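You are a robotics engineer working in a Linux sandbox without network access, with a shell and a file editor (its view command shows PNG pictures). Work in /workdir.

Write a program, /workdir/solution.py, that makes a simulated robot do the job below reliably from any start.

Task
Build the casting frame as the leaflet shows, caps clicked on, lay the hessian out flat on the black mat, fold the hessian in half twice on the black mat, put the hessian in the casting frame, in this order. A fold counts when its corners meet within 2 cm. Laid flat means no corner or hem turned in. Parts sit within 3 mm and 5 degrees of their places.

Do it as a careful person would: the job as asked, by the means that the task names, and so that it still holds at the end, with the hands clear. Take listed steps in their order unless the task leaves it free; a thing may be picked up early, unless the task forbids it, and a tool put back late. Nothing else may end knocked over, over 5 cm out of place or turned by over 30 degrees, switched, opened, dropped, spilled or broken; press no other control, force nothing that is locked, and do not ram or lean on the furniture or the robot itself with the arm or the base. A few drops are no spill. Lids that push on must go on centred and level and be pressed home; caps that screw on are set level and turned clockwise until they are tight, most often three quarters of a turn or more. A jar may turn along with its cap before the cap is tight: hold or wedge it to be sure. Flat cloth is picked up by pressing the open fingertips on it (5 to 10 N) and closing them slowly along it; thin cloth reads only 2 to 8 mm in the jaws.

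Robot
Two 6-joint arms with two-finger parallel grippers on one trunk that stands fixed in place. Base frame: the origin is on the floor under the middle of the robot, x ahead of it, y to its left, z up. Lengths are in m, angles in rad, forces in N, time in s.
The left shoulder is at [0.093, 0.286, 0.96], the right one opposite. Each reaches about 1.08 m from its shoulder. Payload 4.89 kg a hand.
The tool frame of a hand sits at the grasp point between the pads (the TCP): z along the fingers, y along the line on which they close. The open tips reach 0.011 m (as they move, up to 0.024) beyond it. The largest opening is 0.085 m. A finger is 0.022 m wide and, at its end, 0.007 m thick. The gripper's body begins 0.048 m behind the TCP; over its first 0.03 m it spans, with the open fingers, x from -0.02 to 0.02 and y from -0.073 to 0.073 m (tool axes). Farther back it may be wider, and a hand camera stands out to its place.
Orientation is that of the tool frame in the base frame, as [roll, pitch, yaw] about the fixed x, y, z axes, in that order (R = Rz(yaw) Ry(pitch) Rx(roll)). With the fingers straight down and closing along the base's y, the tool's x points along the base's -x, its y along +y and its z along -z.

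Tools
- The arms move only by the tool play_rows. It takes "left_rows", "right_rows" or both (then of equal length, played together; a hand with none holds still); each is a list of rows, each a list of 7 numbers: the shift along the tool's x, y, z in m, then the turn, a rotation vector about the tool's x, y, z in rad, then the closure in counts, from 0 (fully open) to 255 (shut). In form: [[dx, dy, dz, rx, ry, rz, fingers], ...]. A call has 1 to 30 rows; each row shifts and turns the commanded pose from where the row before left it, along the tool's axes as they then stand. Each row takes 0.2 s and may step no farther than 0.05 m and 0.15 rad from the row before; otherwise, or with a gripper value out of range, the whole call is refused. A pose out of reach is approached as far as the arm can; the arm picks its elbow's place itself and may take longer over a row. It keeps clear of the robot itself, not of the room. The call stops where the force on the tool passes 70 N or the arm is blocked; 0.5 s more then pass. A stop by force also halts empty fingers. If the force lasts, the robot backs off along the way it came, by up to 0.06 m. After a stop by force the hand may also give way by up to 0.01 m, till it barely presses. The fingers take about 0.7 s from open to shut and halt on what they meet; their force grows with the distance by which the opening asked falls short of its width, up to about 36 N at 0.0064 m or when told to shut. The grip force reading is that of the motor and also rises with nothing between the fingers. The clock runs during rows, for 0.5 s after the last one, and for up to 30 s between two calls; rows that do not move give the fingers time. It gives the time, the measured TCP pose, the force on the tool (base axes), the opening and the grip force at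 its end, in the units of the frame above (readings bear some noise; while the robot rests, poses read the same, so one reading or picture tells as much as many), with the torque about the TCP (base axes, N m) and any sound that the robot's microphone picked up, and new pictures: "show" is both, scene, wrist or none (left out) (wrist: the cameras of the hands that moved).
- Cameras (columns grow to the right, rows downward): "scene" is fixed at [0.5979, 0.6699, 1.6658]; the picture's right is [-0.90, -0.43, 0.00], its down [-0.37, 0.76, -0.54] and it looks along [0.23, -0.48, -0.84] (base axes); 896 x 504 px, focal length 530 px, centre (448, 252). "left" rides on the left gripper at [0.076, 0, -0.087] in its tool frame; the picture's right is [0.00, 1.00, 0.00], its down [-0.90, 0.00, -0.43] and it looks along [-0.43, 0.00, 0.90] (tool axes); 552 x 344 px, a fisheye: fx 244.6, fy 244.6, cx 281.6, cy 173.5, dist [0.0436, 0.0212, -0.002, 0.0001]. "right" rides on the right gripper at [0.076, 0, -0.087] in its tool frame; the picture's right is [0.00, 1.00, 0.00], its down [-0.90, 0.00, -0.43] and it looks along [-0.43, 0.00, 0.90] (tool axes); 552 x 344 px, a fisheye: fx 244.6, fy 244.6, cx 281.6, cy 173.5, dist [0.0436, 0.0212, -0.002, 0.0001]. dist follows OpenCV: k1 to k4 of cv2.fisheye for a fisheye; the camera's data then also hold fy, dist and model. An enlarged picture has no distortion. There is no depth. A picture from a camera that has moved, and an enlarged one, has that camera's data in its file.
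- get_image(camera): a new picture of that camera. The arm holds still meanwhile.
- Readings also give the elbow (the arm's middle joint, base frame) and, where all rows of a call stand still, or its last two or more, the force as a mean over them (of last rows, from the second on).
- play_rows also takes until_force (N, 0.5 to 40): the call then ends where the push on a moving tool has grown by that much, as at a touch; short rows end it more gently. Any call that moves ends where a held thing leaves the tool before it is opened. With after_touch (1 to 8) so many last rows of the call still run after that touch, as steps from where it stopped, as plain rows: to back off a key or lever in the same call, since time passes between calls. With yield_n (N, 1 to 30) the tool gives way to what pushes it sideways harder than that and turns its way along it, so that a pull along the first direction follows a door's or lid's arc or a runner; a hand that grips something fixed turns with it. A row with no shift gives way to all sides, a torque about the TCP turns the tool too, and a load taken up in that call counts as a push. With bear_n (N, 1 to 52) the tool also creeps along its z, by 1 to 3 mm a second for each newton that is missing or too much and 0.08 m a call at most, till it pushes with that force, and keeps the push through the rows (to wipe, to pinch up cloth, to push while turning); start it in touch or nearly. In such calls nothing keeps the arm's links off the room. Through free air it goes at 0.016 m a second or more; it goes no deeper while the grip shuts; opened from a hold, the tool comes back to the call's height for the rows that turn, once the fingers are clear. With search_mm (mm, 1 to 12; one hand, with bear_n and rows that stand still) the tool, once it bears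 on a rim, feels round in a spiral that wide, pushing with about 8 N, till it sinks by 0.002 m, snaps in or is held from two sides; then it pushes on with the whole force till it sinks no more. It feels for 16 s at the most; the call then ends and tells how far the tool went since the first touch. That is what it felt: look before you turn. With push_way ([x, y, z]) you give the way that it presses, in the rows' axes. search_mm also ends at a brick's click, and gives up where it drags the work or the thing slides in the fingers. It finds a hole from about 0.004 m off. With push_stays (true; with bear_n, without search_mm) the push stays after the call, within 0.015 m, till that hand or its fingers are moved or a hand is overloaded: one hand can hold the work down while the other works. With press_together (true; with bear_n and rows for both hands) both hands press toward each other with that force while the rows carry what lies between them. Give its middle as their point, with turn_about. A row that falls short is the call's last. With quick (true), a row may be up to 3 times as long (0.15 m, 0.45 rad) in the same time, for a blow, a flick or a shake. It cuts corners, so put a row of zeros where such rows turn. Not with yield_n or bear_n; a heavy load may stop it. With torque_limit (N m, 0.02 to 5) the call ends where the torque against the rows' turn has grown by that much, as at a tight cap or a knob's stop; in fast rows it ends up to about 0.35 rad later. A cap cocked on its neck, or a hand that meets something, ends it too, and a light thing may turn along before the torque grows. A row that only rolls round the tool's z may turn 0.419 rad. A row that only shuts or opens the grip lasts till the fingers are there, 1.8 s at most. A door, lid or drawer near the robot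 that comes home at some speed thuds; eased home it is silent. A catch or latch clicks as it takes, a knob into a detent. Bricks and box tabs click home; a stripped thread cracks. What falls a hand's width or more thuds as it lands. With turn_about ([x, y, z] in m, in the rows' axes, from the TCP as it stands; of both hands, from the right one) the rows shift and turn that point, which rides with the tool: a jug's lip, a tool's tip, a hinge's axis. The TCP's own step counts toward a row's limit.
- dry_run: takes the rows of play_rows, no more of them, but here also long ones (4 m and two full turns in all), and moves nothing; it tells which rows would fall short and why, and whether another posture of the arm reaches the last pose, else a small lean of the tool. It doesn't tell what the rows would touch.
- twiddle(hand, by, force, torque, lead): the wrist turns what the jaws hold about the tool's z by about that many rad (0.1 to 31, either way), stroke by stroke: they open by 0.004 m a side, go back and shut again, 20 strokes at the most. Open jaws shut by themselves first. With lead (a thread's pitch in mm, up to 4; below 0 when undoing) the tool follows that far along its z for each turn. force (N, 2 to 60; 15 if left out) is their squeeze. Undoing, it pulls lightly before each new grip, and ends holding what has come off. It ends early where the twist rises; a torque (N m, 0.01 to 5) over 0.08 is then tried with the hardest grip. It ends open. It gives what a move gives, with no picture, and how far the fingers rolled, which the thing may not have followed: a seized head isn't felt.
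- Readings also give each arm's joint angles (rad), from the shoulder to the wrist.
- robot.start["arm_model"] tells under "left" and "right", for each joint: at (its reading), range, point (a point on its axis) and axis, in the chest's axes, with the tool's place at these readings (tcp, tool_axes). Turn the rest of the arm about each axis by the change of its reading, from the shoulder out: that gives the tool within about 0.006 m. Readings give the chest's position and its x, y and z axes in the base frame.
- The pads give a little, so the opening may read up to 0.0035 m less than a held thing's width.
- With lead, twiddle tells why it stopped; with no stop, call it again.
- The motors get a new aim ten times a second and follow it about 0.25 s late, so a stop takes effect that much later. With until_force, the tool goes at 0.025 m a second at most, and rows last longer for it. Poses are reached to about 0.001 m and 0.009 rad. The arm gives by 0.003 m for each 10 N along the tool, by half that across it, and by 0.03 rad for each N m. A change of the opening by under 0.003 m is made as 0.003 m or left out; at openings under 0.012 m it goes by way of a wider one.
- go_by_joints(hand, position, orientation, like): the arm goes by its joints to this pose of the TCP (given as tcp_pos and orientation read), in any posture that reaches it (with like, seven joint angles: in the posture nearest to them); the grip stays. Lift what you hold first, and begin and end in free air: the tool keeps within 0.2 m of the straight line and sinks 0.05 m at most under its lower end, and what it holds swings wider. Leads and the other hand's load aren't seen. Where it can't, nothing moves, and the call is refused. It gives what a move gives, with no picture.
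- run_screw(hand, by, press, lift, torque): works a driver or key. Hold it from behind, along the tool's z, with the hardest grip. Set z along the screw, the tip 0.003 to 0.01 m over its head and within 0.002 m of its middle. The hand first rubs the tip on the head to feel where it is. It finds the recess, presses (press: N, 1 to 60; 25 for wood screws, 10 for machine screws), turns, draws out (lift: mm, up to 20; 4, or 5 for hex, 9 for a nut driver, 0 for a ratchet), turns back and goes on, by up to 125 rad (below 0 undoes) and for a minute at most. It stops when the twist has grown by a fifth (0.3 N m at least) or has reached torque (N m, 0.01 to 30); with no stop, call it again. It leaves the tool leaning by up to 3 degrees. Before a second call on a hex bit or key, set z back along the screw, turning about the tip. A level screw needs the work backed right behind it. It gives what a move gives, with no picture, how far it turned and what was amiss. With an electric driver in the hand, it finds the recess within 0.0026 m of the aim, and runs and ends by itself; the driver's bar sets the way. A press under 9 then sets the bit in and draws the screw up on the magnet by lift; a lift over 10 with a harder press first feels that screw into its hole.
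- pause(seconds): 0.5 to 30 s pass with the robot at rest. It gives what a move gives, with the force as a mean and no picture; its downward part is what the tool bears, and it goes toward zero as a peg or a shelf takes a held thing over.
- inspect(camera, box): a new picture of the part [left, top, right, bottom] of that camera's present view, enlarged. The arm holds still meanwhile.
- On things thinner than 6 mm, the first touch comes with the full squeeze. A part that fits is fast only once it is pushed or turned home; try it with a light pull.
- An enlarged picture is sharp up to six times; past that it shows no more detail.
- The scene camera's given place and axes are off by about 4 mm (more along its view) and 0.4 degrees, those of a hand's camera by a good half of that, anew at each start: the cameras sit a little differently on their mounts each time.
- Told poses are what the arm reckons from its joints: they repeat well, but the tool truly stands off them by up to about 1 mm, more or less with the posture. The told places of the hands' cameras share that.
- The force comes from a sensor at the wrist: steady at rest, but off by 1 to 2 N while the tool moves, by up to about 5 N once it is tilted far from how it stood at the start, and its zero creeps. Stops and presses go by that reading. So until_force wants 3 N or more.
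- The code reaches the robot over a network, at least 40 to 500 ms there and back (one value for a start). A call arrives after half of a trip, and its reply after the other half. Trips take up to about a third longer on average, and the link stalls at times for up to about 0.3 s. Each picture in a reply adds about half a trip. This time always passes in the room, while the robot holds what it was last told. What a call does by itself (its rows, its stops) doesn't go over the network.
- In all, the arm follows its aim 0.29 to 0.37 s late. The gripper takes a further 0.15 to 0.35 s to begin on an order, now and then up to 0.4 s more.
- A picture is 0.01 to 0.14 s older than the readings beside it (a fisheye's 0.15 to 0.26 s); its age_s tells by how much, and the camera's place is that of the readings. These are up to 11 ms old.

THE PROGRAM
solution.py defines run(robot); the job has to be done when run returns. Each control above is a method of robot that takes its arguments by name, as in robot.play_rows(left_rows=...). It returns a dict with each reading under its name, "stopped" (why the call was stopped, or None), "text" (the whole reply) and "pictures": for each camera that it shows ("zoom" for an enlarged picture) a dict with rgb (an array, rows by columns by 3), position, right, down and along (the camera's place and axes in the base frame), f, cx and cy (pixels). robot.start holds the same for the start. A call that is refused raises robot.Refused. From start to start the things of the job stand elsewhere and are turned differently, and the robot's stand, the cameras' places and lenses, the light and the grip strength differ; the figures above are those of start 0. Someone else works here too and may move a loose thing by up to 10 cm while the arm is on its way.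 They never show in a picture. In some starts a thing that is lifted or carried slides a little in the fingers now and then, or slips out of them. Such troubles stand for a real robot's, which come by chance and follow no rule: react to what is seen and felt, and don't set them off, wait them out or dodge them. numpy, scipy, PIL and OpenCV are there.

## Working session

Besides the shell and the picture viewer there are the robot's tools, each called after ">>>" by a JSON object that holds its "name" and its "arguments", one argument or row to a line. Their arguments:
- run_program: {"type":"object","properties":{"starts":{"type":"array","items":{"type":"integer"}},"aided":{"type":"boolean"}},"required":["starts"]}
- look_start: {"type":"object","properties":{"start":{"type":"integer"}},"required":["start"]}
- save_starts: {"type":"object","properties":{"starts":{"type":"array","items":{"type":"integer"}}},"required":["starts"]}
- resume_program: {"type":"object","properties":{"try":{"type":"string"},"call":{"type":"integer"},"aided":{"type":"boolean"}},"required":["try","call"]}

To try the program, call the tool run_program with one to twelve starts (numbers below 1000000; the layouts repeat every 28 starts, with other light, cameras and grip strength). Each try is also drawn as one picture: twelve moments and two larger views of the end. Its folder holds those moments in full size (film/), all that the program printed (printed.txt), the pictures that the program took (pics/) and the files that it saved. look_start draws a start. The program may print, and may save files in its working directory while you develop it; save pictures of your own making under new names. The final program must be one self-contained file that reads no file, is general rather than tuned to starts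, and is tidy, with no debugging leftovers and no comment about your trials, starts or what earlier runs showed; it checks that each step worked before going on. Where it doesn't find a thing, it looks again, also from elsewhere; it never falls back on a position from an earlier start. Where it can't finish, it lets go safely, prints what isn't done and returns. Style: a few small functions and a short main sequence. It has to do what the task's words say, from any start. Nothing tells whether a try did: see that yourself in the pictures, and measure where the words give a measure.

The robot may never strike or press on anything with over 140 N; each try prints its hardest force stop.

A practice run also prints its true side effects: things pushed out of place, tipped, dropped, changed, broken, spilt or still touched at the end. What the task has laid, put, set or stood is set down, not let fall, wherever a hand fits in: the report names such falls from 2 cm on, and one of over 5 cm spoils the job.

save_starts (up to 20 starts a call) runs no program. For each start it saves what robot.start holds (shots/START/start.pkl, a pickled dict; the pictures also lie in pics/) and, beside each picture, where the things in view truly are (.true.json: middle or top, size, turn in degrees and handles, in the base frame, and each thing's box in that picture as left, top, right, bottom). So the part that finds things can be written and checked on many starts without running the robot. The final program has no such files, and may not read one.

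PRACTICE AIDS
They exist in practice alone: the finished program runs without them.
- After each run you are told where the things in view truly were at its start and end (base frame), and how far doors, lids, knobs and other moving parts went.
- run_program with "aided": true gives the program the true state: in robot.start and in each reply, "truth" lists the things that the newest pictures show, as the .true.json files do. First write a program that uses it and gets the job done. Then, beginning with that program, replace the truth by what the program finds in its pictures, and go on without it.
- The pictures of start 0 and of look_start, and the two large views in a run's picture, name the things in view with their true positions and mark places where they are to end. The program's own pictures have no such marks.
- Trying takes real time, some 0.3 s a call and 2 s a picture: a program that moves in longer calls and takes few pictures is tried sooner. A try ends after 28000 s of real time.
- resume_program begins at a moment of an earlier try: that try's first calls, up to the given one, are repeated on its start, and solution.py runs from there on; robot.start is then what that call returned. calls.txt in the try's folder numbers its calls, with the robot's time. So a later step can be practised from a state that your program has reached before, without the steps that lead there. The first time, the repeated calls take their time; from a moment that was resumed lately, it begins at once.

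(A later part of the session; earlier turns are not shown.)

View /workdir/v/a.jpg

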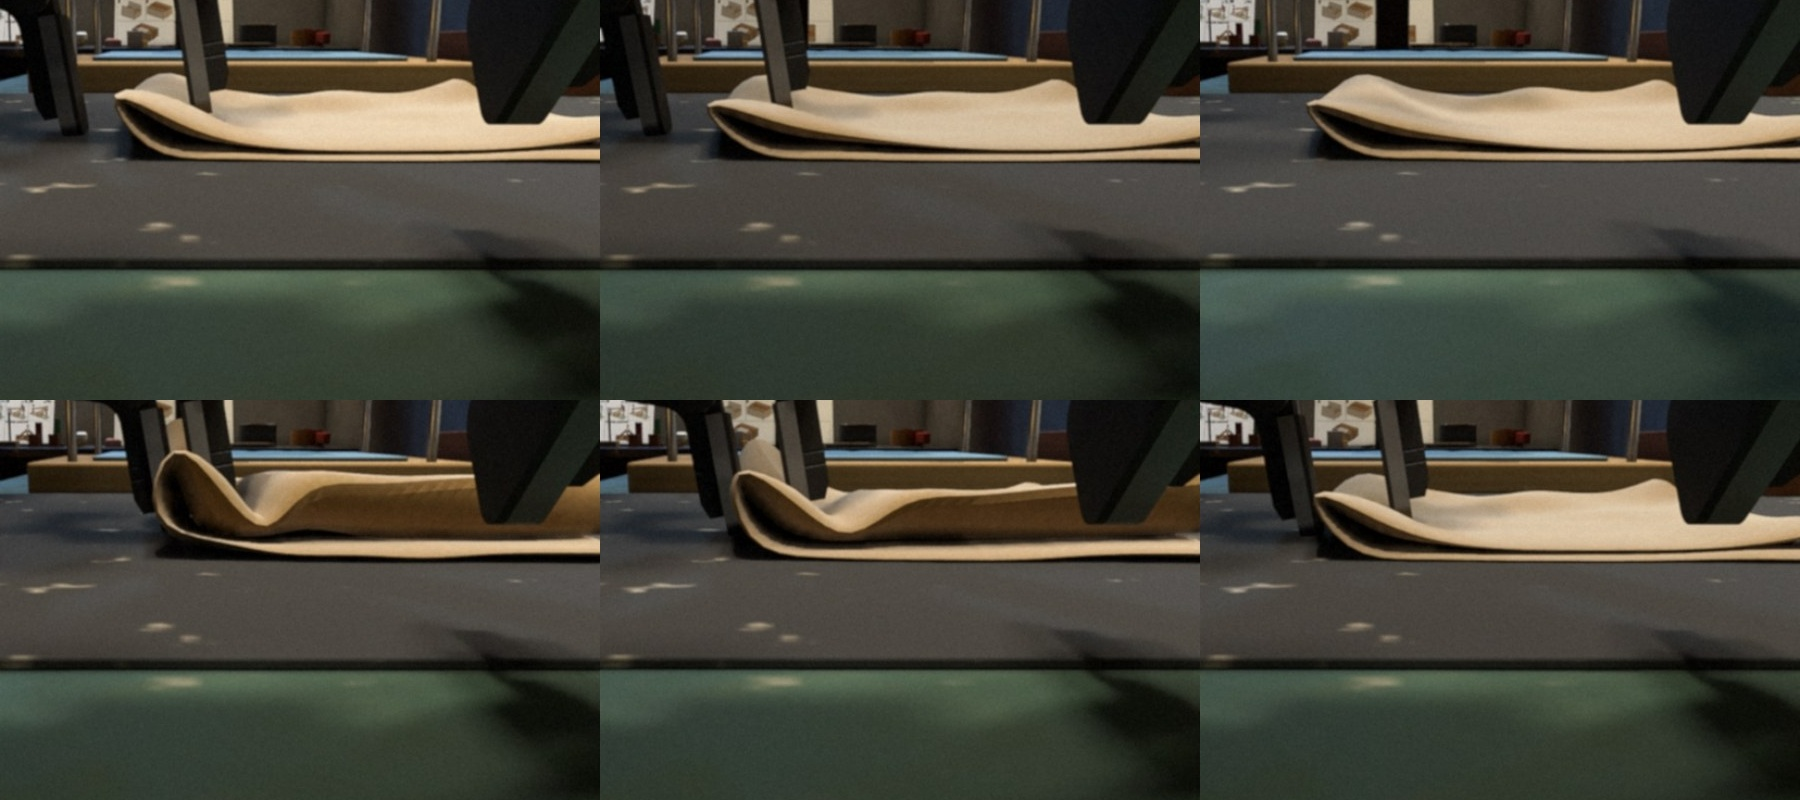

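```bash
cd /workdir && wc -l src/*.py && cat src/a_base.py
```

```text
  250 src/a_base.py
  172 src/b_see.py
  431 src/c_frame.py
   91 src/d_see_cloth.py
  429 src/e_cloth.py
   40 src/f_main.py
 1413 total
"""Builds the casting frame, lays the hessian out, folds it twice and puts it in the frame.

A hand's pose is [x, y, z, yaw, lean_x, lean_y]: the TCP in m, then in degrees the turn about the
vertical and how far the fingertips lean toward +x and +y. The jaws close across the yaw's heading.
"""
import itertools
import re
from collections import namedtuple
from contextlib import suppress

import cv2
import numpy as np
from scipy.ndimage import gaussian_filter1d, minimum_filter1d
from scipy.optimize import least_squares
from scipy.spatial.transform import Rotation

OPEN = 0.085                    # widest opening of the jaws
TIP = 0.0235                    # how far the nearly shut fingertips reach beyond the TCP
CAMERA = np.array([0.076, 0, -0.087])
UP = np.array([0, 0, 1.0])


class Stuck(Exception):
    """A step of the job could not be done."""


class Unseen(Stuck):
    """A thing was not found from any side."""


class Slipped(Exception):
    """A move with the hessian went wrong; it has to be laid out anew."""


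# ---------------------------------------------------------------- geometry

def unit(vector):
    return np.asarray(vector, float) / np.linalg.norm(vector)


def heading(degrees):
    return np.array([np.cos(np.radians(degrees)), np.sin(np.radians(degrees))])


def bearing(vector):
    return np.degrees(np.arctan2(vector[1], vector[0]))


def nearest(angle, to, period=180):
    """The angle, give or take whole periods, that lies nearest to another."""
    return to + (angle - to + period / 2) % period - period / 2


def apart(a, b):
    """Level distance between points."""
    return np.linalg.norm(np.asarray(a)[..., :2] - np.asarray(b)[..., :2], axis=-1)


def spin(yaw):
    return Rotation.from_euler('z', yaw, degrees=True).as_matrix()


def pose(xy, z, yaw=0, lean=(0, 0)):
    return np.array([xy[0], xy[1], z, yaw, *lean], float)


def axes(at):
    """The tool's x, y and z at a pose, as columns."""
    lean = Rotation.from_rotvec([at[5], -at[4], 0], degrees=True).as_matrix()
    return lean @ spin(at[3]) @ np.diag([-1.0, 1, -1])


def pose_with(position, tool, yaw):
    """The pose that has these axes, its yaw nearest to the one given."""
    lean = heading(bearing(tool[:, 2])) * np.degrees(np.arccos(np.clip(-tool[2, 2], -1, 1)))
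    return np.array([*position, nearest(-bearing(axes([0, 0, 0, 0, *lean]).T @ tool[:, 0]), yaw, 360), *lean])


def shifted(at, by):
    at = np.array(at, float)
    at[:len(by)] += by
    return at


def backed(at, distance):
    return shifted(at, -distance * axes(at)[:, 2])


# ---------------------------------------------------------------- arms

class Hand:
    def __init__(self, rig, name):
        self.rig, self.name = rig, name
        self.side = 1 if name == 'left' else -1
        self.root = np.array([0.06, 0.42 * self.side, 0.96])
        self.opening = self.width if self.read('gripper_force') < 5 else 0.0
        self.mount_error, self.cast = np.zeros(6), np.zeros(3)

    def read(self, name):
        return self.rig.state[f'{self.name}_{name}']

    @property
    def width(self):
        return self.read('grip_width')

    @property
    def load(self):
        return np.r_[self.read('force'), self.read('ft_torque')]

    @property
    def pose(self):
        tool = Rotation.from_euler('xyz', self.read('orientation')).as_matrix()
        joints = np.degrees(self.read('joint angles'))
        return pose_with(self.read('tcp_pos'), tool, (joints[6] - joints[0]) * self.side)

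    def holds(self, width):
        return self.opening < 0.003 and abs(self.width - width) < 0.004

    def slack(self, at):
        """How much farther the arm could stretch at a pose."""
        fingers = axes(at)[:, 2]
        wrist = at[:3] - 0.242 * fingers - self.root
        swing = bearing(wrist) + self.side * np.degrees(np.arcsin(0.134 / np.hypot(*wrist[:2])))
        forearm = wrist - 0.1 * unit(np.cross(fingers, [*heading(swing + 90), 0]))
        return 0.817 - np.hypot(forearm[:2] @ heading(swing), forearm[2])

    def reachable(self, at, margin=0.008):
        """The pose, leaning outward as far as the arm needs."""
        at = np.array(at, float)
        while self.slack(at) < margin and np.hypot(*at[4:]) < 65:
            at[4:] += 0.5 * unit((at[:3] - self.root)[:2])
        return at

    def go(self, *goals, **options):
        return self.rig.move(*[{self: goal} for goal in goals], **options)

    def shift(self, *by, **options):
        return self.go(shifted(self.pose, by), **options)

    def settle(self, at):
        """Goes to a pose and takes out what is left of the arm's error."""
        for _ in range(4):
            self.go(at, still=1)
            error = np.abs(self.pose - at)
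            if error[:3].max() < 0.0003 and error[3:].max() < 0.12:
                break

    def feel(self, to, force=4):
        """Moves gently toward a pose; tells whether something was met on the way."""
        return not self.go(to, step=0.005, until_force=force)

    def grip(self, opening, **options):
        self.go((None, opening), still=2, **options)

    def look(self, half=160, row=160):
        """An undistorted picture from the hand's camera."""
        box = [281 - half, row - half, 281 + half, row + half]
        picture = self.rig.robot.inspect(camera=self.name, box=box)['pictures']['zoom']
        return {**remounted(picture, self.mount_error), 'cast': self.cast}


class Rig:
    def __init__(self, robot):
        self.robot, self.state, self.sounds = robot, robot.start, []
        self.left, self.right = Hand(self, 'left'), Hand(self, 'right')

    def move(self, *legs, step=0.04, turn=7.5, jaw=1.0, still=0, **options):
        """Plays legs, each {hand: pose or (pose, opening)}; tells whether they ran to their end."""
        ways = {hand: [np.r_[hand.pose, hand.opening]] for leg in legs for hand in leg}
        for leg in legs:
            changes = {}
            for hand, way in ways.items():
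                at, opening = leg[hand] if isinstance(leg.get(hand), tuple) else (leg.get(hand), None)
                goal = np.r_[way[-1][:6] if at is None else hand.reachable(at),
                             way[-1][6] if opening is None else opening]
                changes[hand] = goal - way[-1]
            count = int(np.ceil(max(max(np.linalg.norm(d[:3]) / step, np.linalg.norm(d[3:6]) / turn,
                                        abs(d[6]) / jaw, 1e-3) for d in changes.values())))
            for hand, way in ways.items():
                between = [way[-1] + changes[hand] * (i + 1) / count for i in range(count)]
                way += [np.r_[hand.reachable(at[:6], 0.004), at[6]] for at in between]
        for way in ways.values():
            way += [way[-1]] * still
        for first in range(0, len(way) - 1, 30):
            parts = {hand: way[first:first + 31] for hand, way in ways.items()}
            self.state = self.robot.play_rows(**{f'{h.name}_rows': rows(part) for h, part in parts.items()}, **options)
            self.sounds += re.findall(r'\w+', str(self.state.get('heard')))
            for hand, part in parts.items():
                hand.opening = part[-1][6]
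            if self.state['stopped'] or any('out of reach' in key for key in self.state):
                return False
        return True


def rows(way):
    return [[*map(float, axes(a).T @ (b - a)[:3]),
             *map(float, Rotation.from_matrix(axes(a).T @ axes(b)).as_rotvec()),
             int(np.clip(round((0.0853 - b[6]) / 0.000334), 0, 255))] for a, b in zip(way, way[1:])]


# ---------------------------------------------------------------- pictures

def camera_axes(picture):
    return np.array([picture['right'], picture['down'], picture['along']]).T


def remounted(picture, error):
    """The picture with its camera shifted and turned by the error of its mount."""
    frame = camera_axes(picture)
    right, down, along = (frame @ Rotation.from_rotvec(error[3:]).as_matrix()).T
    return {**picture, 'position': picture['position'] + frame @ error[:3], 'right': right, 'down': down, 'along': along}


def project(picture, points):
    local = (np.asarray(points, float) - picture['position']) @ camera_axes(picture)
    return local[..., :2] / np.maximum(local[..., 2:], 1e-3) * picture['f'] + (picture['cx'], picture['cy'])


def on_plane(picture, pixels, z):
    """Where the pixels' rays meet a level plane."""
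    flat = (np.asarray(pixels, float) - (picture['cx'], picture['cy'])) / picture['f']
    rays = np.concatenate([flat, np.ones_like(flat[..., :1])], -1) @ camera_axes(picture).T
    return picture['position'] + rays * (z - picture['position'][2]) / rays[..., 2:]


def shades(picture):
    """Per pixel the logarithms of red over green, of blue over green, and of red."""
    red, green, blue = cv2.split(np.log(cv2.GaussianBlur(picture['rgb'].astype(np.float32), (0, 0), 0.9) + 2))
    return np.dstack([red - green, blue - green, red])


def sample(picture, image, points):
    """The image's values at a two-dimensional array of points; NaN outside the picture."""
    pixels = project(picture, points).astype(np.float32)
    return cv2.remap(image, pixels, None, cv2.INTER_LINEAR, borderValue=(np.nan,) * 4)


def plane_grid(centre, half, z, cell):
    steps = np.arange(-half, half + cell / 2, cell)
    return np.dstack([*np.meshgrid(centre[0] + steps, centre[1] + steps, indexing='ij'), np.full((len(steps),) * 2, z)])


def disc(diameter):
    return cv2.getStructuringElement(cv2.MORPH_ELLIPSE, (diameter, diameter))


def blobs(mask, least=30):
    """The outlines of a mask's patches, largest first."""
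    outlines = cv2.findContours(np.uint8(mask), cv2.RETR_EXTERNAL, cv2.CHAIN_APPROX_NONE)[0]
    return [o[:, 0] for o in sorted(outlines, key=cv2.contourArea, reverse=True) if cv2.contourArea(o) > least]
```

```bash
cd /workdir && cat src/e_cloth.py
```

```text
# ---------------------------------------------------------------- handling the hessian

MAT_LOOKOUTS = [pose((0.70, 0.0), 1.02), pose((0.66, 0.1), 1.1), pose((0.66, -0.1), 1.1), pose((0.84, 0.0), 1.1)]
Grip = namedtuple('Grip', 'inside outside tilt force draw')     # draw: a first stroke inward that stands a fold up
Corner = namedtuple('Corner', 'tip inward along doubt')         # along: its place on the outline
CORNER_GRIPS = [Grip(0.040, 0.004, 2, 8, 0), Grip(0.044, -0.006, 0, 8, 0)]
FOLD_GRIP = Grip(0.021, 0.014, 10, 5, 0.006)
TRAIL = ((0.055, 0, 0), (0.033, 0.016, 14), (0.024, 0.045, 35), (0.025, 0.08, 57), (0.031, 0.115, 75), (0.038, 0.15, 87))
PACKET_TOP = 0.006      # height of the twice folded hessian's open end
INLAY_GLOW = (-0.1, 0.13, 0)    # what the blue inlay adds to the shades of cloth that lies on it
RIGHTWARD = 0.035       # the hessian is laid this far right of the mat's middle, where both hands reach it upright


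def find_mat(rig, table):
    """Finds the black mat, and on it the colour cast of each hand's camera."""
    def see(picture):
        mat = see_mat(picture, table + MAT[2])
        return [] if mat is None else (mat, colour_cast(picture, mat))
    for hand, other in ((rig.right, rig.left), (rig.left, rig.right)):
        park(other)
        mat, hand.cast = search(hand, see, 'black mat', MAT_LOOKOUTS)
    return mat


def see_on_mat(picture, mat):
    outline = see_hessian(picture, (mat.edge - 0.08, mat.y - 0.24), (mat.near + 0.38, mat.y + 0.195), mat.z + 0.001)
    return [] if outline is None else outline


def survey(rig, mat, middle=None, height=0.3):
    """The hessian's outline, seen from right above it."""
    def see(picture):
        return see_on_mat(picture, mat)
    middle = np.array((mat.near + MAT[0] / 2, mat.y)) if middle is None else middle
    rise(rig.left, mat.z + 0.13)
    park(rig.right)
    for _ in range(3):
        rig.left.go((camera_over(np.r_[middle, mat.z], mat.z + height, 0), OPEN), still=2)
        outline = see(rig.left.look(150, 150))
        if not len(outline):
            outline = search(rig.left, see, 'hessian', MAT_LOOKOUTS)
        before, middle = middle, (outline.min(0) + outline.max(0)) / 2
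        if apart(before, middle) < 0.04:
            break
    note('survey', middle, [(t['own_corners'], t['lies_open'], t['top_z']) for t in truth('hessian')])
    return outline


def holds_cloth(*hands):
    return all(hand.width > 0.0008 for hand in hands)


def carry(rig, *legs, step=0.015, still=1):
    """Moves hands that hold the hessian; raises Slipped if one loses it."""
    if not rig.move(*legs, step=step, still=still) or not holds_cloth(*legs[0]):
        raise Slipped


def touch(rig, spots, opening):
    """Sets the fingertips down on the cloth at {hand: pose}."""
    if not rig.move({hand: (shifted(at, (0, 0, 0.065)), opening) for hand, at in spots.items()},
                    {hand: shifted(at, (0, 0, 0.025)) for hand, at in spots.items()}, still=1):
        raise Slipped
    for hand, at in spots.items():
        hand.feel(shifted(at, (0, 0, -0.016)))


def pinch(rig, hands, force, drift=(0, 0)):
    """Presses the open fingertips on the cloth and closes them along it; tells whether they hold it."""
    goals = {hand: hand.pose[:2] + drift for hand in hands}
    for _ in range(3):
        if rig.move({hand: (np.r_[goal, hand.pose[2:]], 0) for hand, goal in goals.items()}, jaw=0.003, still=2, bear_n=force):
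            break
        for hand in hands:
            hand.opening = hand.width
    rig.move({hand: (shifted(hand.pose, (0, 0, 0.004)), 0) for hand in hands}, still=1)
    note('pinch', *hands)
    return holds_cloth(*hands)


def pinch_edge(hand, mat, point, inward, yaw, grip):
    """Pinches at an edge: one finger stands inside it and the other sweeps in toward it."""
    way, opening = heading(inward), grip.inside + grip.outside
    at = pose(point + way * (grip.inside - opening / 2), mat.z + 0.001, yaw, grip.tilt * way)
    touch(hand.rig, {hand: backed(at, TIP)}, opening)
    if grip.draw:
        hand.go(shifted(hand.pose, grip.draw * way), step=0.002, still=1, bear_n=grip.force)
    return pinch(hand.rig, [hand], grip.force, way * opening / 2)


def flat_corners(rig, mat, outline):
    """The outline's corners; a second view tells how far each stands off the mat, as the tip of a fold does."""
    rig.left.go(shifted(rig.left.pose, (-0.07, 0.07)), still=2)
    other = see_on_mat(rig.left.look(172, 172), mat)
    other = other if len(other) else outline
    def raised(i):
        return apart(np.roll(outline, 20 - i, 0)[:40, None], other).min(1).max()
    corners = [Corner(outline[i], inward, i / 1000, raised(i) + 0.0002 * max(0, abs(angle - 92) - 12))
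               for i, inward, angle in sharp_corners(outline) if outline[i, 0] > mat.edge + 0.005]
    return sorted(corners, key=lambda corner: corner.doubt)


def hem_ends(corners, outline, held):
    """The two corners, for the left and the right hand, that are likeliest the ends of one hem; or None.

    Corners that last hung free are truer than those at the places where the hessian was held.
    """
    def doubt(pair):
        arcs = np.array([1, -1]) * (pair[1].along - pair[0].along) % (len(outline) / 1000)
        return np.abs(arcs - HESSIAN.mean()).min() + sum(
            8 * end.doubt + 0.12 * any(apart(end.tip, place) < 0.08 for place in held) for end in pair)
    pairs = [(left, right) for left, right in itertools.permutations(corners, 2)
             if apart(left.tip, right.tip) > 0.18 and left.tip[1] > right.tip[1] + 0.07]
    note('pairs', [(p[0].tip.round(2), p[1].tip.round(2), round(doubt(p), 3)) for p in sorted(pairs, key=doubt)[:3]])
    return min(pairs, key=doubt, default=None)


def take_corner(hand, mat, corner, turn):
    """Pinches a corner so that the wrist can then make a turn; gives the yaw after it."""
    yaw = nearest(corner.inward - 90, np.clip(-70 * hand.side - turn / 2, -60, 55))
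    if hand.go(pose(corner.tip + (0, 0.08 * hand.side), mat.z + 0.14, yaw), pose(corner.tip, mat.z + 0.12, yaw)):
        for grip in (CORNER_GRIPS * 2)[hand.side > 0:]:
            if pinch_edge(hand, mat, corner.tip, corner.inward, yaw, grip):
                return yaw + turn
            hand.grip(0.03)
    raise Slipped


def smooth_off(rig, outward):
    """Sets the held corners down and strokes them out as the jaws open; outward is {hand: direction}."""
    for hand in outward:
        hand.feel(shifted(hand.pose, (0, 0, -0.02)))
    rig.move({hand: (shifted(hand.pose, 0.022 * way), 0.044) for hand, way in outward.items()}, jaw=0.003, bear_n=5, still=1)
    rig.move(*[{hand: shifted(hand.pose, (*out * way, up)) for hand, way in outward.items()}
               for out, up in ((0, 0.008), (0.035, 0.008), (0.035, 0.05))], step=0.012)


def shake_out(hand, mat, yaw):
    """Lifts the hessian in one hand and lays it down along the mat, which brings out its corners."""
    def held(y, z):
        return {hand: pose((mat.near + 0.15, mat.y + y * hand.side), mat.z + z, yaw)}
    carry(hand.rig, {hand: shifted(hand.pose, (0, 0, max(0, mat.z + 0.22 - hand.pose[2])))}, held(-0.15, 0.42), step=0.025, still=4)
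    carry(hand.rig, *[held(*at) for at in ((-0.14, 0.37), (-0.08, 0.33), (0, 0.25), (0.07, 0.16), (0.11, 0.08), (0.125, 0.033))])
    smooth_off(hand.rig, {hand: heading(90 * hand.side)})


def let_go(rig, mat):
    """Lays down on the mat whatever cloth a hand still holds aloft, and takes the hands away."""
    hands = sorted((rig.left, rig.right), key=holds_cloth, reverse=True)
    aloft = [hand for hand in hands if hand.opening < 0.003 and holds_cloth(hand) and hand.pose[2] > mat.z + 0.06][:1]
    for hand in hands:
        if hand not in aloft:
            hand.grip(max(hand.width, 0.025))
            park(hand)
    for hand in aloft:
        with suppress(Slipped):
            shake_out(hand, mat, hand.pose[3])
        park(hand)


def spread(rig, mat, left, right, middle):
    """Lifts the hessian by two corners, draws their hem taut and lays it down, the same face up; gives where it was held."""
    hem = bearing(right.tip - left.tip)
    away = np.sign((middle - left.tip) @ heading(hem + 90))
    inward = {hand: -hand.side * (90 - 45 * away) for hand in (rig.right, rig.left)}
    yaws = {hand: take_corner(hand, mat, corner, nearest(inward[hand] - corner.inward, -90 - hem, 360))
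            for hand, corner in ((rig.right, right), (rig.left, left))}
    def held(x, z, span):
        return {hand: pose((mat.near + 0.148 + away * x, mat.y - RIGHTWARD + hand.side * span / 2), mat.z + z, yaw)
                for hand, yaw in yaws.items()}
    high = held(0, 0.33, 0.18)
    carry(rig, {hand: np.r_[((2 * hand.pose + at) / 3)[:2], mat.z + 0.18, ((hand.pose + at) / 2)[3:]] for hand, at in high.items()},
          high, step=0.025)
    rig.move(held(0, 0.33, 0.34), step=0.003, until_force=4.5)
    span = apart(rig.left.pose, rig.right.pose) - 0.006
    note('taut', span, *yaws)
    carry(rig, held(0.192, 0.29, span), step=0.02, still=4)
    carry(rig, *[held(x, z, span) for x, z in ((0.187, 0.26), (0.127, 0.238), (0.067, 0.208), (0, 0.163), (-0.058, 0.113),
                                               (-0.088, 0.068), (-0.098, 0.033))], step=0.014)
    smooth_off(rig, {hand: -heading(way) for hand, way in inward.items()})
    return list(held(-0.11, 0, span + 0.02).values())


def tug(rig, mat, corners, shifts):
    """Presses on corners and draws them along the mat; shifts is {hand: (corner's index, shift)}."""
    inward = {hand: unit(corners.mean(0) - corners[i]) for hand, (i, _) in shifts.items()}
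    spots = {hand: pose(corners[i] + 0.025 * inward[hand], mat.z + TIP, -90 * hand.side) for hand, (i, _) in shifts.items()}
    rig.move({hand: (shifted(at, (0, 0.03 * hand.side, 0.1)), 0) for hand, at in spots.items()},
             {hand: shifted(at, (0, 0, 0.006)) for hand, at in spots.items()}, still=1)
    rig.move(dict.fromkeys(spots), still=6, bear_n=5)
    note('press', *spots)
    rig.move({hand: shifted(hand.pose, by) for hand, (_, by) in shifts.items()}, step=0.003, bear_n=5, still=2)
    note('drawn', *spots)
    rig.move({hand: shifted(hand.pose, (0, 0, 0.05)) for hand in spots})


def square_up(rig, mat, outline):
    """Draws the nearly flat hessian smooth toward the robot, then tugs it till its diagonals are alike."""
    corners = quadrangle(outline)
    tug(rig, mat, corners, {hand: (i, (min(mat.near + 0.008 - corners[i, 0], -0.004), 0.002 * hand.side))
                            for i, hand in enumerate((rig.left, rig.right))})
    for left in range(3, -1, -1):
        outline = survey(rig, mat)
        corners = quadrangle(outline)
        ways = [unit(corners[i] - corners[i - 2]) for i in (0, 3)]
        skew = np.ptp(outline @ ways[1]) - np.ptp(outline @ ways[0]) + 0.002
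        note('skew', skew, diag_truth())
        if abs(skew) < 0.005 or not left or not is_oblong(outline, HESSIAN, 0.02, 0.02):
            return outline
        shift = (0.003 + abs(skew) / 2) * ways[int(skew < 0)]
        tug(rig, mat, corners, {rig.left: (0 if skew > 0 else 3, shift), rig.right: (2 if skew > 0 else 1, -shift)})


def lay_out(rig, mat):
    """Lays the hessian out flat on the mat; gives its corners."""
    held = []
    for _ in range(4 * TRIES):
        outline = survey(rig, mat)
        if is_oblong(outline, HESSIAN, 0.03, 0.03):
            outline = square_up(rig, mat, outline)
            if is_oblong(outline, HESSIAN, 0.01, 0.01):
                return quadrangle(outline)
        corners = flat_corners(rig, mat, outline)
        ends, held = hem_ends(corners, outline, held), []
        note('corners', [(c.tip.round(3), round(c.doubt, 4)) for c in corners]); gp('lay')
        park(rig.left)
        try:
            if ends:
                held = spread(rig, mat, *ends, outline.mean(0))
            elif corners:
                hand = rig.left if corners[0].tip[1] > mat.y else rig.right
                shake_out(hand, mat, take_corner(hand, mat, corners[0], nearest(-90 * hand.side - corners[0].inward, 0, 360)))
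        except Slipped:
            note('SLIPPED lay')
            let_go(rig, mat)
    raise Stuck('the hessian would not lie flat')


def fold_lengthwise(rig, mat, corners):
    """Lifts the hessian by its middle line and lays it down doubled, its near end a little over the table's edge."""
    near, far = corners[:2].mean(0), corners[2:].mean(0)
    yaw, hands = bearing(far - near), (rig.left, rig.right)
    spots = {hand: pose(end + 0.028 * hand.side * heading(yaw), mat.z + TIP, yaw) for hand, end in zip(hands, (near, far))}
    rig.left.go(shifted(spots[rig.left], (-0.03, 0.06, 0.12)))
    rig.right.go(shifted(spots[rig.right], (-0.03, -0.12, 0.12)))
    for _ in range(3):
        touch(rig, spots, 0.05)
        pinch(rig, list(spots), 8)
        spots = {hand: at for hand, at in spots.items() if not holds_cloth(hand)}
        if not spots:
            break
    else:
        raise Slipped
    span, y = apart(rig.left.pose, rig.right.pose), mat.y - 0.08
    def held(x, dy, z, lean=0):
        return {hand: pose((x + span * (hand is rig.right), y + dy), mat.z + z, 0, (0, lean)) for hand in hands}
    x, x_edge = mat.near + 0.04, mat.edge + 0.001
    carry(rig, {hand: shifted(hand.pose, (0, 0, 0.12)) for hand in hands}, held(x, 0.14, 0.153), still=2)
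    carry(rig, held(x, 0.13, 0.133), held(x, 0.08, 0.093, 10), held(x, 0.03, 0.055, 25), held(x, 0.01, 0.033, 35), held(x, 0, 0.031, 35))
    carry(rig, held(x_edge, 0, 0.031, 35), step=0.012)
    rig.move({hand: (None, 0.025) for hand in hands}, still=2)
    rig.move(held(x_edge, -0.03, 0.058, 35), held(x_edge, -0.03, 0.12))
    size = extent(corners) * (1, 0.5)
    outline = survey(rig, mat, np.array((mat.edge + 0.11, y + 0.08)), 0.26)
    if not is_oblong(outline, size, 0.012, 0.03):
        raise Slipped
    return quadrangle(outline)


def in_a_row(hands, middle, z, span, lean, turn=0):
    """Poses with the fingertips of one or both hands on a line across, leaning away from the robot; two wrists are splayed."""
    poses = {}
    for hand in hands:
        yaw, out = -90 * hand.side, hand.side * (len(hands) - 1)
        tool = Rotation.from_euler('xyz', (-12 * out, -lean, turn), degrees=True).as_matrix() @ axes(pose((0, 0), 0, yaw))
        poses[hand] = pose_with((middle[0], middle[1] + out * span / 2, z) - TIP * tool[:, 2], tool, yaw)
    return poses


def take_by_faces(rig, mat, hands, y, span, lean, turn=0):
    """Closes the jaws on cloth that overhangs the table's edge, one finger under and one over it; gives where."""
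    for clearance in (0.008, 0.012):
        place = np.array((mat.edge - clearance - 0.014 * abs(heading(turn)[1]), y))
        around = in_a_row(hands, place + (0.007 + 0.03 * heading(lean)[0], 0), mat.z - 0.003, span, lean, turn)
        behind = {hand: backed(at, 0.055) for hand, at in around.items()}
        above = {hand: (at, 0.06) for hand, at in in_a_row(hands, place - (0.06, 0), mat.z + 0.13, span + 0.1, 40).items()}
        if rig.move(above, behind, still=1) and rig.move(around, step=0.015, still=1):
            rig.move({hand: (at, 0.002) for hand, at in in_a_row(hands, place, mat.z + 0.001, span, lean, turn).items()},
                     dict.fromkeys(hands, (None, 0)), jaw=0.006, still=2)
            note('faces', *hands)
            if all(0.0008 < hand.width < 0.009 for hand in hands):
                return place
        rig.move(dict.fromkeys(hands, (None, 0.06)), still=2)
        rig.move(behind, above, step=0.02)
    raise Slipped


def even_up(hand, mat, end, way, slack):
    """Draws the packet's upper half along a bearing till it ends where the lower half does.

    Seen low from behind, the upper half's end stands out even where it falls short.
    """
    for _ in range(4):
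        hand.go((camera_over(np.r_[end, mat.z], mat.z + 0.09, way, -40), OPEN), still=2)
        outline = see_hessian(hand.look(), end - 0.09, end + 0.09, mat.z + PACKET_TOP)
        if outline is None:
            break
        along, across = ((outline - end) @ spin(way)[:2, :2]).T
        excess = np.median(along[(np.abs(across) < 0.045) & (along > -0.06)])
        note('excess', excess); gp('even')
        if abs(excess) < slack:
            return
        touch(hand.rig, {hand: pose(end - 0.045 * heading(way), mat.z + 0.02, way)}, 0.055)
        hand.go(shifted(hand.pose, -excess * heading(way)), step=0.003, still=1, bear_n=4)
        rise(hand, mat.z + 0.07)
    raise Slipped


def see_packet(rig, mat, middle, size):
    """The corners of the twice folded hessian."""
    outline = survey(rig, mat, middle, 0.19)
    if not is_oblong(outline, size, 0.015, 0.02):
        raise Slipped
    return quadrangle(outline)


def fold_across(rig, mat, corners, length):
    """Takes the strip's overhanging end and lays it over onto the far end; gives the packet's corners."""
    far, span, hands = corners[2:].mean(0), extent(corners)[1] - 0.036, (rig.left, rig.right)
    start = take_by_faces(rig, mat, hands, corners[:2, 1].mean(), span, 68)
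    end = far - (start[0] - far[0] + length + 0.023, -0.009)
    carry(rig, *[in_a_row(hands, start + part * (end - start), mat.z + z, span, lean) for part, z, lean in
                 ((0.07, 0.031, 62), (0.25, 0.066, 45), (0.5, 0.086, 20), (0.75, 0.071, -5), (0.92, 0.046, -15), (1, 0.025, -18))],
          step=0.012)
    rig.move({hand: (shifted(hand.pose, (0.008, 0)), 0.016) for hand in hands}, still=2)
    rig.move({hand: shifted(hand.pose, (0.03, 0, -0.008)) for hand in hands}, step=0.006, still=1)
    rig.move(in_a_row(hands, far, mat.z + 0.1, span + 0.06, 0))
    park(rig.right)
    even_up(rig.left, mat, far, 0, 0.005)
    return see_packet(rig, mat, far - (0.065, 0), extent(corners) * (0.5, 1))


def press_fold(hand, mat, corners):
    """Presses the packet's last fold flat with the open fingertips."""
    along = corners[0] - corners[1]
    at = pose(corners[0] - 0.055 * unit(along) + 0.018 * heading(bearing(along) - 90), mat.z + 0.02, bearing(along) - 90)
    hand.go((shifted(at, (0, 0, 0.06)), OPEN), shifted(at, (0, 0, 0.03)))
    hand.go(at, step=0.008, still=1)
    hand.go(None, still=6, bear_n=12)
    note('pressed', hand)
    rise(hand, mat.z + 0.09)


def take_fold(rig, mat, corners):
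    """Pinches all four layers of the packet at the middle of its last fold."""
    hand = rig.left
    for _ in range(3):
        corners = see_packet(rig, mat, corners.mean(0), extent(corners))
        fold, inward = corners[:2].mean(0), bearing(corners[0] - corners[1]) - 90
        hand.go(pose(fold, mat.z + 0.14, inward - 90))
        if pinch_edge(hand, mat, fold, inward, inward - 90, FOLD_GRIP) and hand.width > 0.0035:
            return
        hand.grip(0.025)
    raise Slipped


def slide_to_edge(rig, mat, corners):
    """Draws the packet by its last fold round a quarter turn, till its hems overhang the table's edge; gives its corners."""
    hand = rig.left
    take_fold(rig, mat, corners)
    G(rig, 'pinched')
    start = hand.pose
    carry(rig, *[{hand: pose((mat.edge + x, start[1] - y), start[2], turn - 90)} for x, y, turn in TRAIL], step=0.012)
    G(rig, 'dragged')
    hand.go((shifted(hand.pose, (0, -0.006)), 0.02), still=2)
    hand.go(shifted(hand.pose, (0, -0.004, 0.05)), step=0.015)
    dragged = quadrangle(survey(rig, mat, hand.pose[:2] + (0, 0.05), 0.19))
    gp('released')
    park(hand)
    even_up(rig.right, mat, dragged[[0, 3]].mean(0), bearing(dragged[0] - dragged[1]), 0.008)
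    return see_packet(rig, mat, dragged.mean(0), extent(corners))


def see_in_frame(hand, frame):
    """The outline of what hessian lies between the fences, or None."""
    floor = frame.table + INLAY_TOP
    hand.go((camera_over(np.r_[frame.centre, floor], floor + 0.185, 0), OPEN), still=2)
    picture = hand.look(130, 130)
    return see_hessian({**picture, 'cast': hand.cast + INLAY_GLOW}, frame.centre - INLAY, frame.centre + INLAY, floor + 0.005)


def fetch_back(rig, mat, frame):
    """Brings the hessian back onto the mat if it lies in the frame."""
    hand = rig.left
    for _ in range(TRIES):
        outline = see_in_frame(hand, frame)
        if outline is None:
            return
        spot = np.clip(outline.mean(0), frame.centre - INLAY + 0.04, frame.centre + INLAY - 0.04)
        with suppress(Slipped):
            touch(rig, {hand: pose(spot, frame.table + INLAY_TOP + 0.005 + TIP, -90)}, 0.05)
            if pinch(rig, [hand], 8):
                carry(rig, {hand: shifted(hand.pose, (0, 0, 0.3))})
        let_go(rig, mat)


def put_in_frame(rig, mat, corners, frame):
    """Takes the packet by its overhanging hems and lays it in the frame."""
    hand = rig.left
    near, far = corners[:2].mean(0), corners[2:].mean(0)
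    turn = np.clip(bearing(far - near), -20, 20)
    start = take_by_faces(rig, mat, [hand], near[1] + 0.004 + (mat.edge - 0.008 - near[0]) * np.tan(np.radians(turn)), 0, 85, turn)
    G(rig, 'gripped')
    carry(rig, *[in_a_row([hand], start + x * heading(turn), mat.z + z, 0, lean, turn)
                 for x, z, lean in ((0.008, 0.035, 62), (0.043, 0.095, 25), (0.078, 0.15, 0), (0.09, 0.21, 0))])
    def held(x, height, lean=0):
        return in_a_row([hand], on_frame(frame, x, 0.004, 0), frame.table + INLAY_TOP + height, 0, lean)
    carry(rig, held(0.078, 0.195), step=0.02, still=4)
    G(rig, 'hang')
    carry(rig, *[held(*at) for at in ((0.078, 0.115), (0.058, 0.1), (0.028, 0.086), (-0.002, 0.064, 8), (-0.024, 0.038, 16), (-0.037, 0.014, 20))],
          step=0.012)
    G(rig, 'down')
    hand.go((shifted(hand.pose, (-0.006, 0)), 0.018), still=2)
    hand.go(shifted(hand.pose, (-0.012, 0, 0.02)), shifted(hand.pose, (-0.02, 0, 0.1)), step=0.012)
    outline = see_in_frame(hand, frame)
    if outline is None or not is_oblong(outline, extent(corners), 0.012, 0.015):
        raise Slipped
```

```bash
cd /workdir && cat src/d_see_cloth.py src/f_main.py
```

```text
# ---------------------------------------------------------------- finding the mat and the hessian

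HESSIAN = np.array([0.276, 0.254])
MAT = np.array([0.32, 0.37, 0.002])
Mat = namedtuple('Mat', 'near y z edge')            # x of its near side, y of its middle, its top, x of the table's edge


def runs_of(flags, along):
    """The stretches of a line over which flags hold, as (from, to)."""
    ends = np.flatnonzero(np.diff(np.r_[0, flags, 0])).reshape(-1, 2)
    return [(along[a], along[b - 1]) for a, b in ends if b - a > 8]


def see_mat(picture, z):
    """The black mat and the table's edge, told by the green of the table; or None."""
    grid = plane_grid(on_plane(picture, (276, 200), z), 0.26, z, 0.001)
    redness, blueness, _ = cv2.split(sample(picture, shades(picture), grid))
    green = (redness + blueness < -0.18) & (2 * redness - blueness < 0.55)
    strips = runs_of(green[:, 160:360].mean(1) > 0.5, grid[:, 0, 0])
    if not strips:
        return None
    edge, near = strips[0]
    beside = (grid[:, 0, 0] > near + 0.01) & (grid[:, 0, 0] < near + 0.15)
    for right, left in runs_of(green[beside].mean(0) < 0.5, grid[0, :, 1]):
        if abs(left - right - MAT[1]) < 0.02:
            return Mat(near, (left + right) / 2, z, edge)
    return None


def colour_cast(picture, mat):
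    """What the light and the camera add to all shades, told by the grey along the mat's near side."""
    points = [[(mat.near + 0.01, mat.y + y, mat.z) for y in np.linspace(-0.17, 0.17, 60)]]
    return np.nanmedian(sample(picture, shades(picture), points), (0, 1)) * (1, 1, 0)


def see_hessian(picture, low, high, z):
    """The hessian's outline within a box, anticlockwise with a point every mm; or None."""
    grid = plane_grid(np.add(low, high) / 2, np.subtract(high, low).max() / 2, z, 0.0007)
    image = np.nan_to_num(sample(picture, shades(picture), grid) - picture['cast'])
    redness, blueness, light = cv2.split(image)
    inside = np.all((grid[..., :2] > low) & (grid[..., :2] < high), -1)
    cloth = blobs(cv2.erode(np.uint8(inside & (blueness < -0.27) & (redness > 0.07)), disc(9)), 1500)
    if sum(map(cv2.contourArea, cloth)) < 8000:
        return None
    seeds = np.int32(cv2.erode(np.uint8((blueness > -0.14) | (redness < -0.08)), disc(5)) | ~inside)
    cv2.fillPoly(seeds, cloth, 2)
    regions = cv2.watershed(np.uint8(np.clip(np.dstack([light * 45, 128 + 120 * image[..., :2]]), 0, 255)), seeds)
    pixels = blobs(cv2.morphologyEx(np.uint8(regions != 1), cv2.MORPH_OPEN, disc(3)))[0]
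    outline = gaussian_filter1d(grid[pixels[:, 1], pixels[:, 0], :2], 1.5, axis=0, mode='wrap')
    way = np.r_[0, np.cumsum(apart(outline[1:], outline[:-1]))]
    return np.array([np.interp(np.arange(0, way[-1], 0.001), way, part) for part in outline.T]).T


def sharp_corners(outline):
    """The outline's corners, as (index, bearing into the cloth, angle)."""
    def arms(reach):
        ahead, behind = (np.roll(outline, k, 0) - outline for k in (-reach, reach))
        return bearing(ahead.T), (bearing(behind.T) - bearing(ahead.T)) % 360
    (_, close), (ahead, wide) = arms(10), arms(25)
    tips = (close == minimum_filter1d(close, 41, mode='wrap')) & (wide < 150)
    return [(i, ahead[i] + wide[i] / 2, wide[i]) for i in np.flatnonzero(tips)]


def quadrangle(outline):
    """Where the four sides' lines meet: near left, near right, far right, far left."""
    centre, _, turn = cv2.minAreaRect(np.float32(outline))
    lines = []
    for facing in nearest(turn, 0, 90) + np.array([90, 180, 270, 0]):
        out, along = (outline - centre) @ heading(facing), (outline - centre) @ heading(facing + 90)
        side = outline[(out > 0) & (np.abs(along) < 0.75 * along.max())]
        dx, dy, x, y = cv2.fitLine(np.float32(side * 1000), cv2.DIST_L1, 0, 0.01, 0.01).ravel()
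        lines.append(np.cross((x / 1000, y / 1000, 1), (dx, dy, 0)))
    meets = np.cross(lines, np.roll(lines, -1, 0))
    return meets[:, :2] / meets[:, 2:]


def extent(corners):
    """A quadrangle's length away from the robot and its width."""
    return apart(corners, np.roll(corners, 1, 0)).reshape(2, 2).mean(0)


def is_oblong(outline, size, slack, rounding):
    """Whether an outline fills an oblong of a size, right into its corners."""
    corners = quadrangle(outline)
    filled = cv2.contourArea(np.float32(outline)) / cv2.contourArea(np.float32(corners))
    blunt = apart(outline[:, None], corners).min(0).max()
    misfit = np.abs(np.sort(extent(corners)) - np.sort(size)).max()
    note('oblong', corners, extent(corners), filled, blunt, misfit)
    return misfit < slack and blunt < rounding and abs(filled - 1) < 0.04


# ---------------------------------------------------------------- the job

def fold_into_frame(rig, mat, frame):
    """Lays the hessian out, folds it twice and puts it in the frame; starts over if it slips."""
    for attempt in range(TRIES):
        try:
            if attempt:
                fetch_back(rig, mat, frame)
            flat = lay_out(rig, mat)
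            gp('flat')
            strip = fold_lengthwise(rig, mat, flat)
            gp('fold1')
            packet = fold_across(rig, mat, strip, HESSIAN[np.abs(HESSIAN - extent(flat)[0]).argmin()])
            press_fold(rig.left, mat, packet)
            gp('fold2')
            return put_in_frame(rig, mat, slide_to_edge(rig, mat, packet), frame)
        except Slipped:
            import traceback; note('SLIPPED', traceback.format_exc()[-400:])
            let_go(rig, mat)
    raise Stuck('the hessian kept slipping')


def run(robot):
    rig = rig_for(robot)
    to_do = ['build the casting frame', 'lay out and fold the hessian and put it in the frame']
    try:
        park(rig.right)
        frame = find_frame(rig.left)
        mat = find_mat(rig, frame.table)
        note('state', save_state(rig, frame, mat))
        build_frame(rig, frame, mat.edge)
        to_do.pop(0)
        fold_into_frame(rig, mat, frame)
        gp('frame')
    except (Stuck, robot.Refused) as trouble:
        print(f'Not done: {"; ".join(to_do)} ({trouble}).')
    park(rig.left)
    park(rig.right)
```

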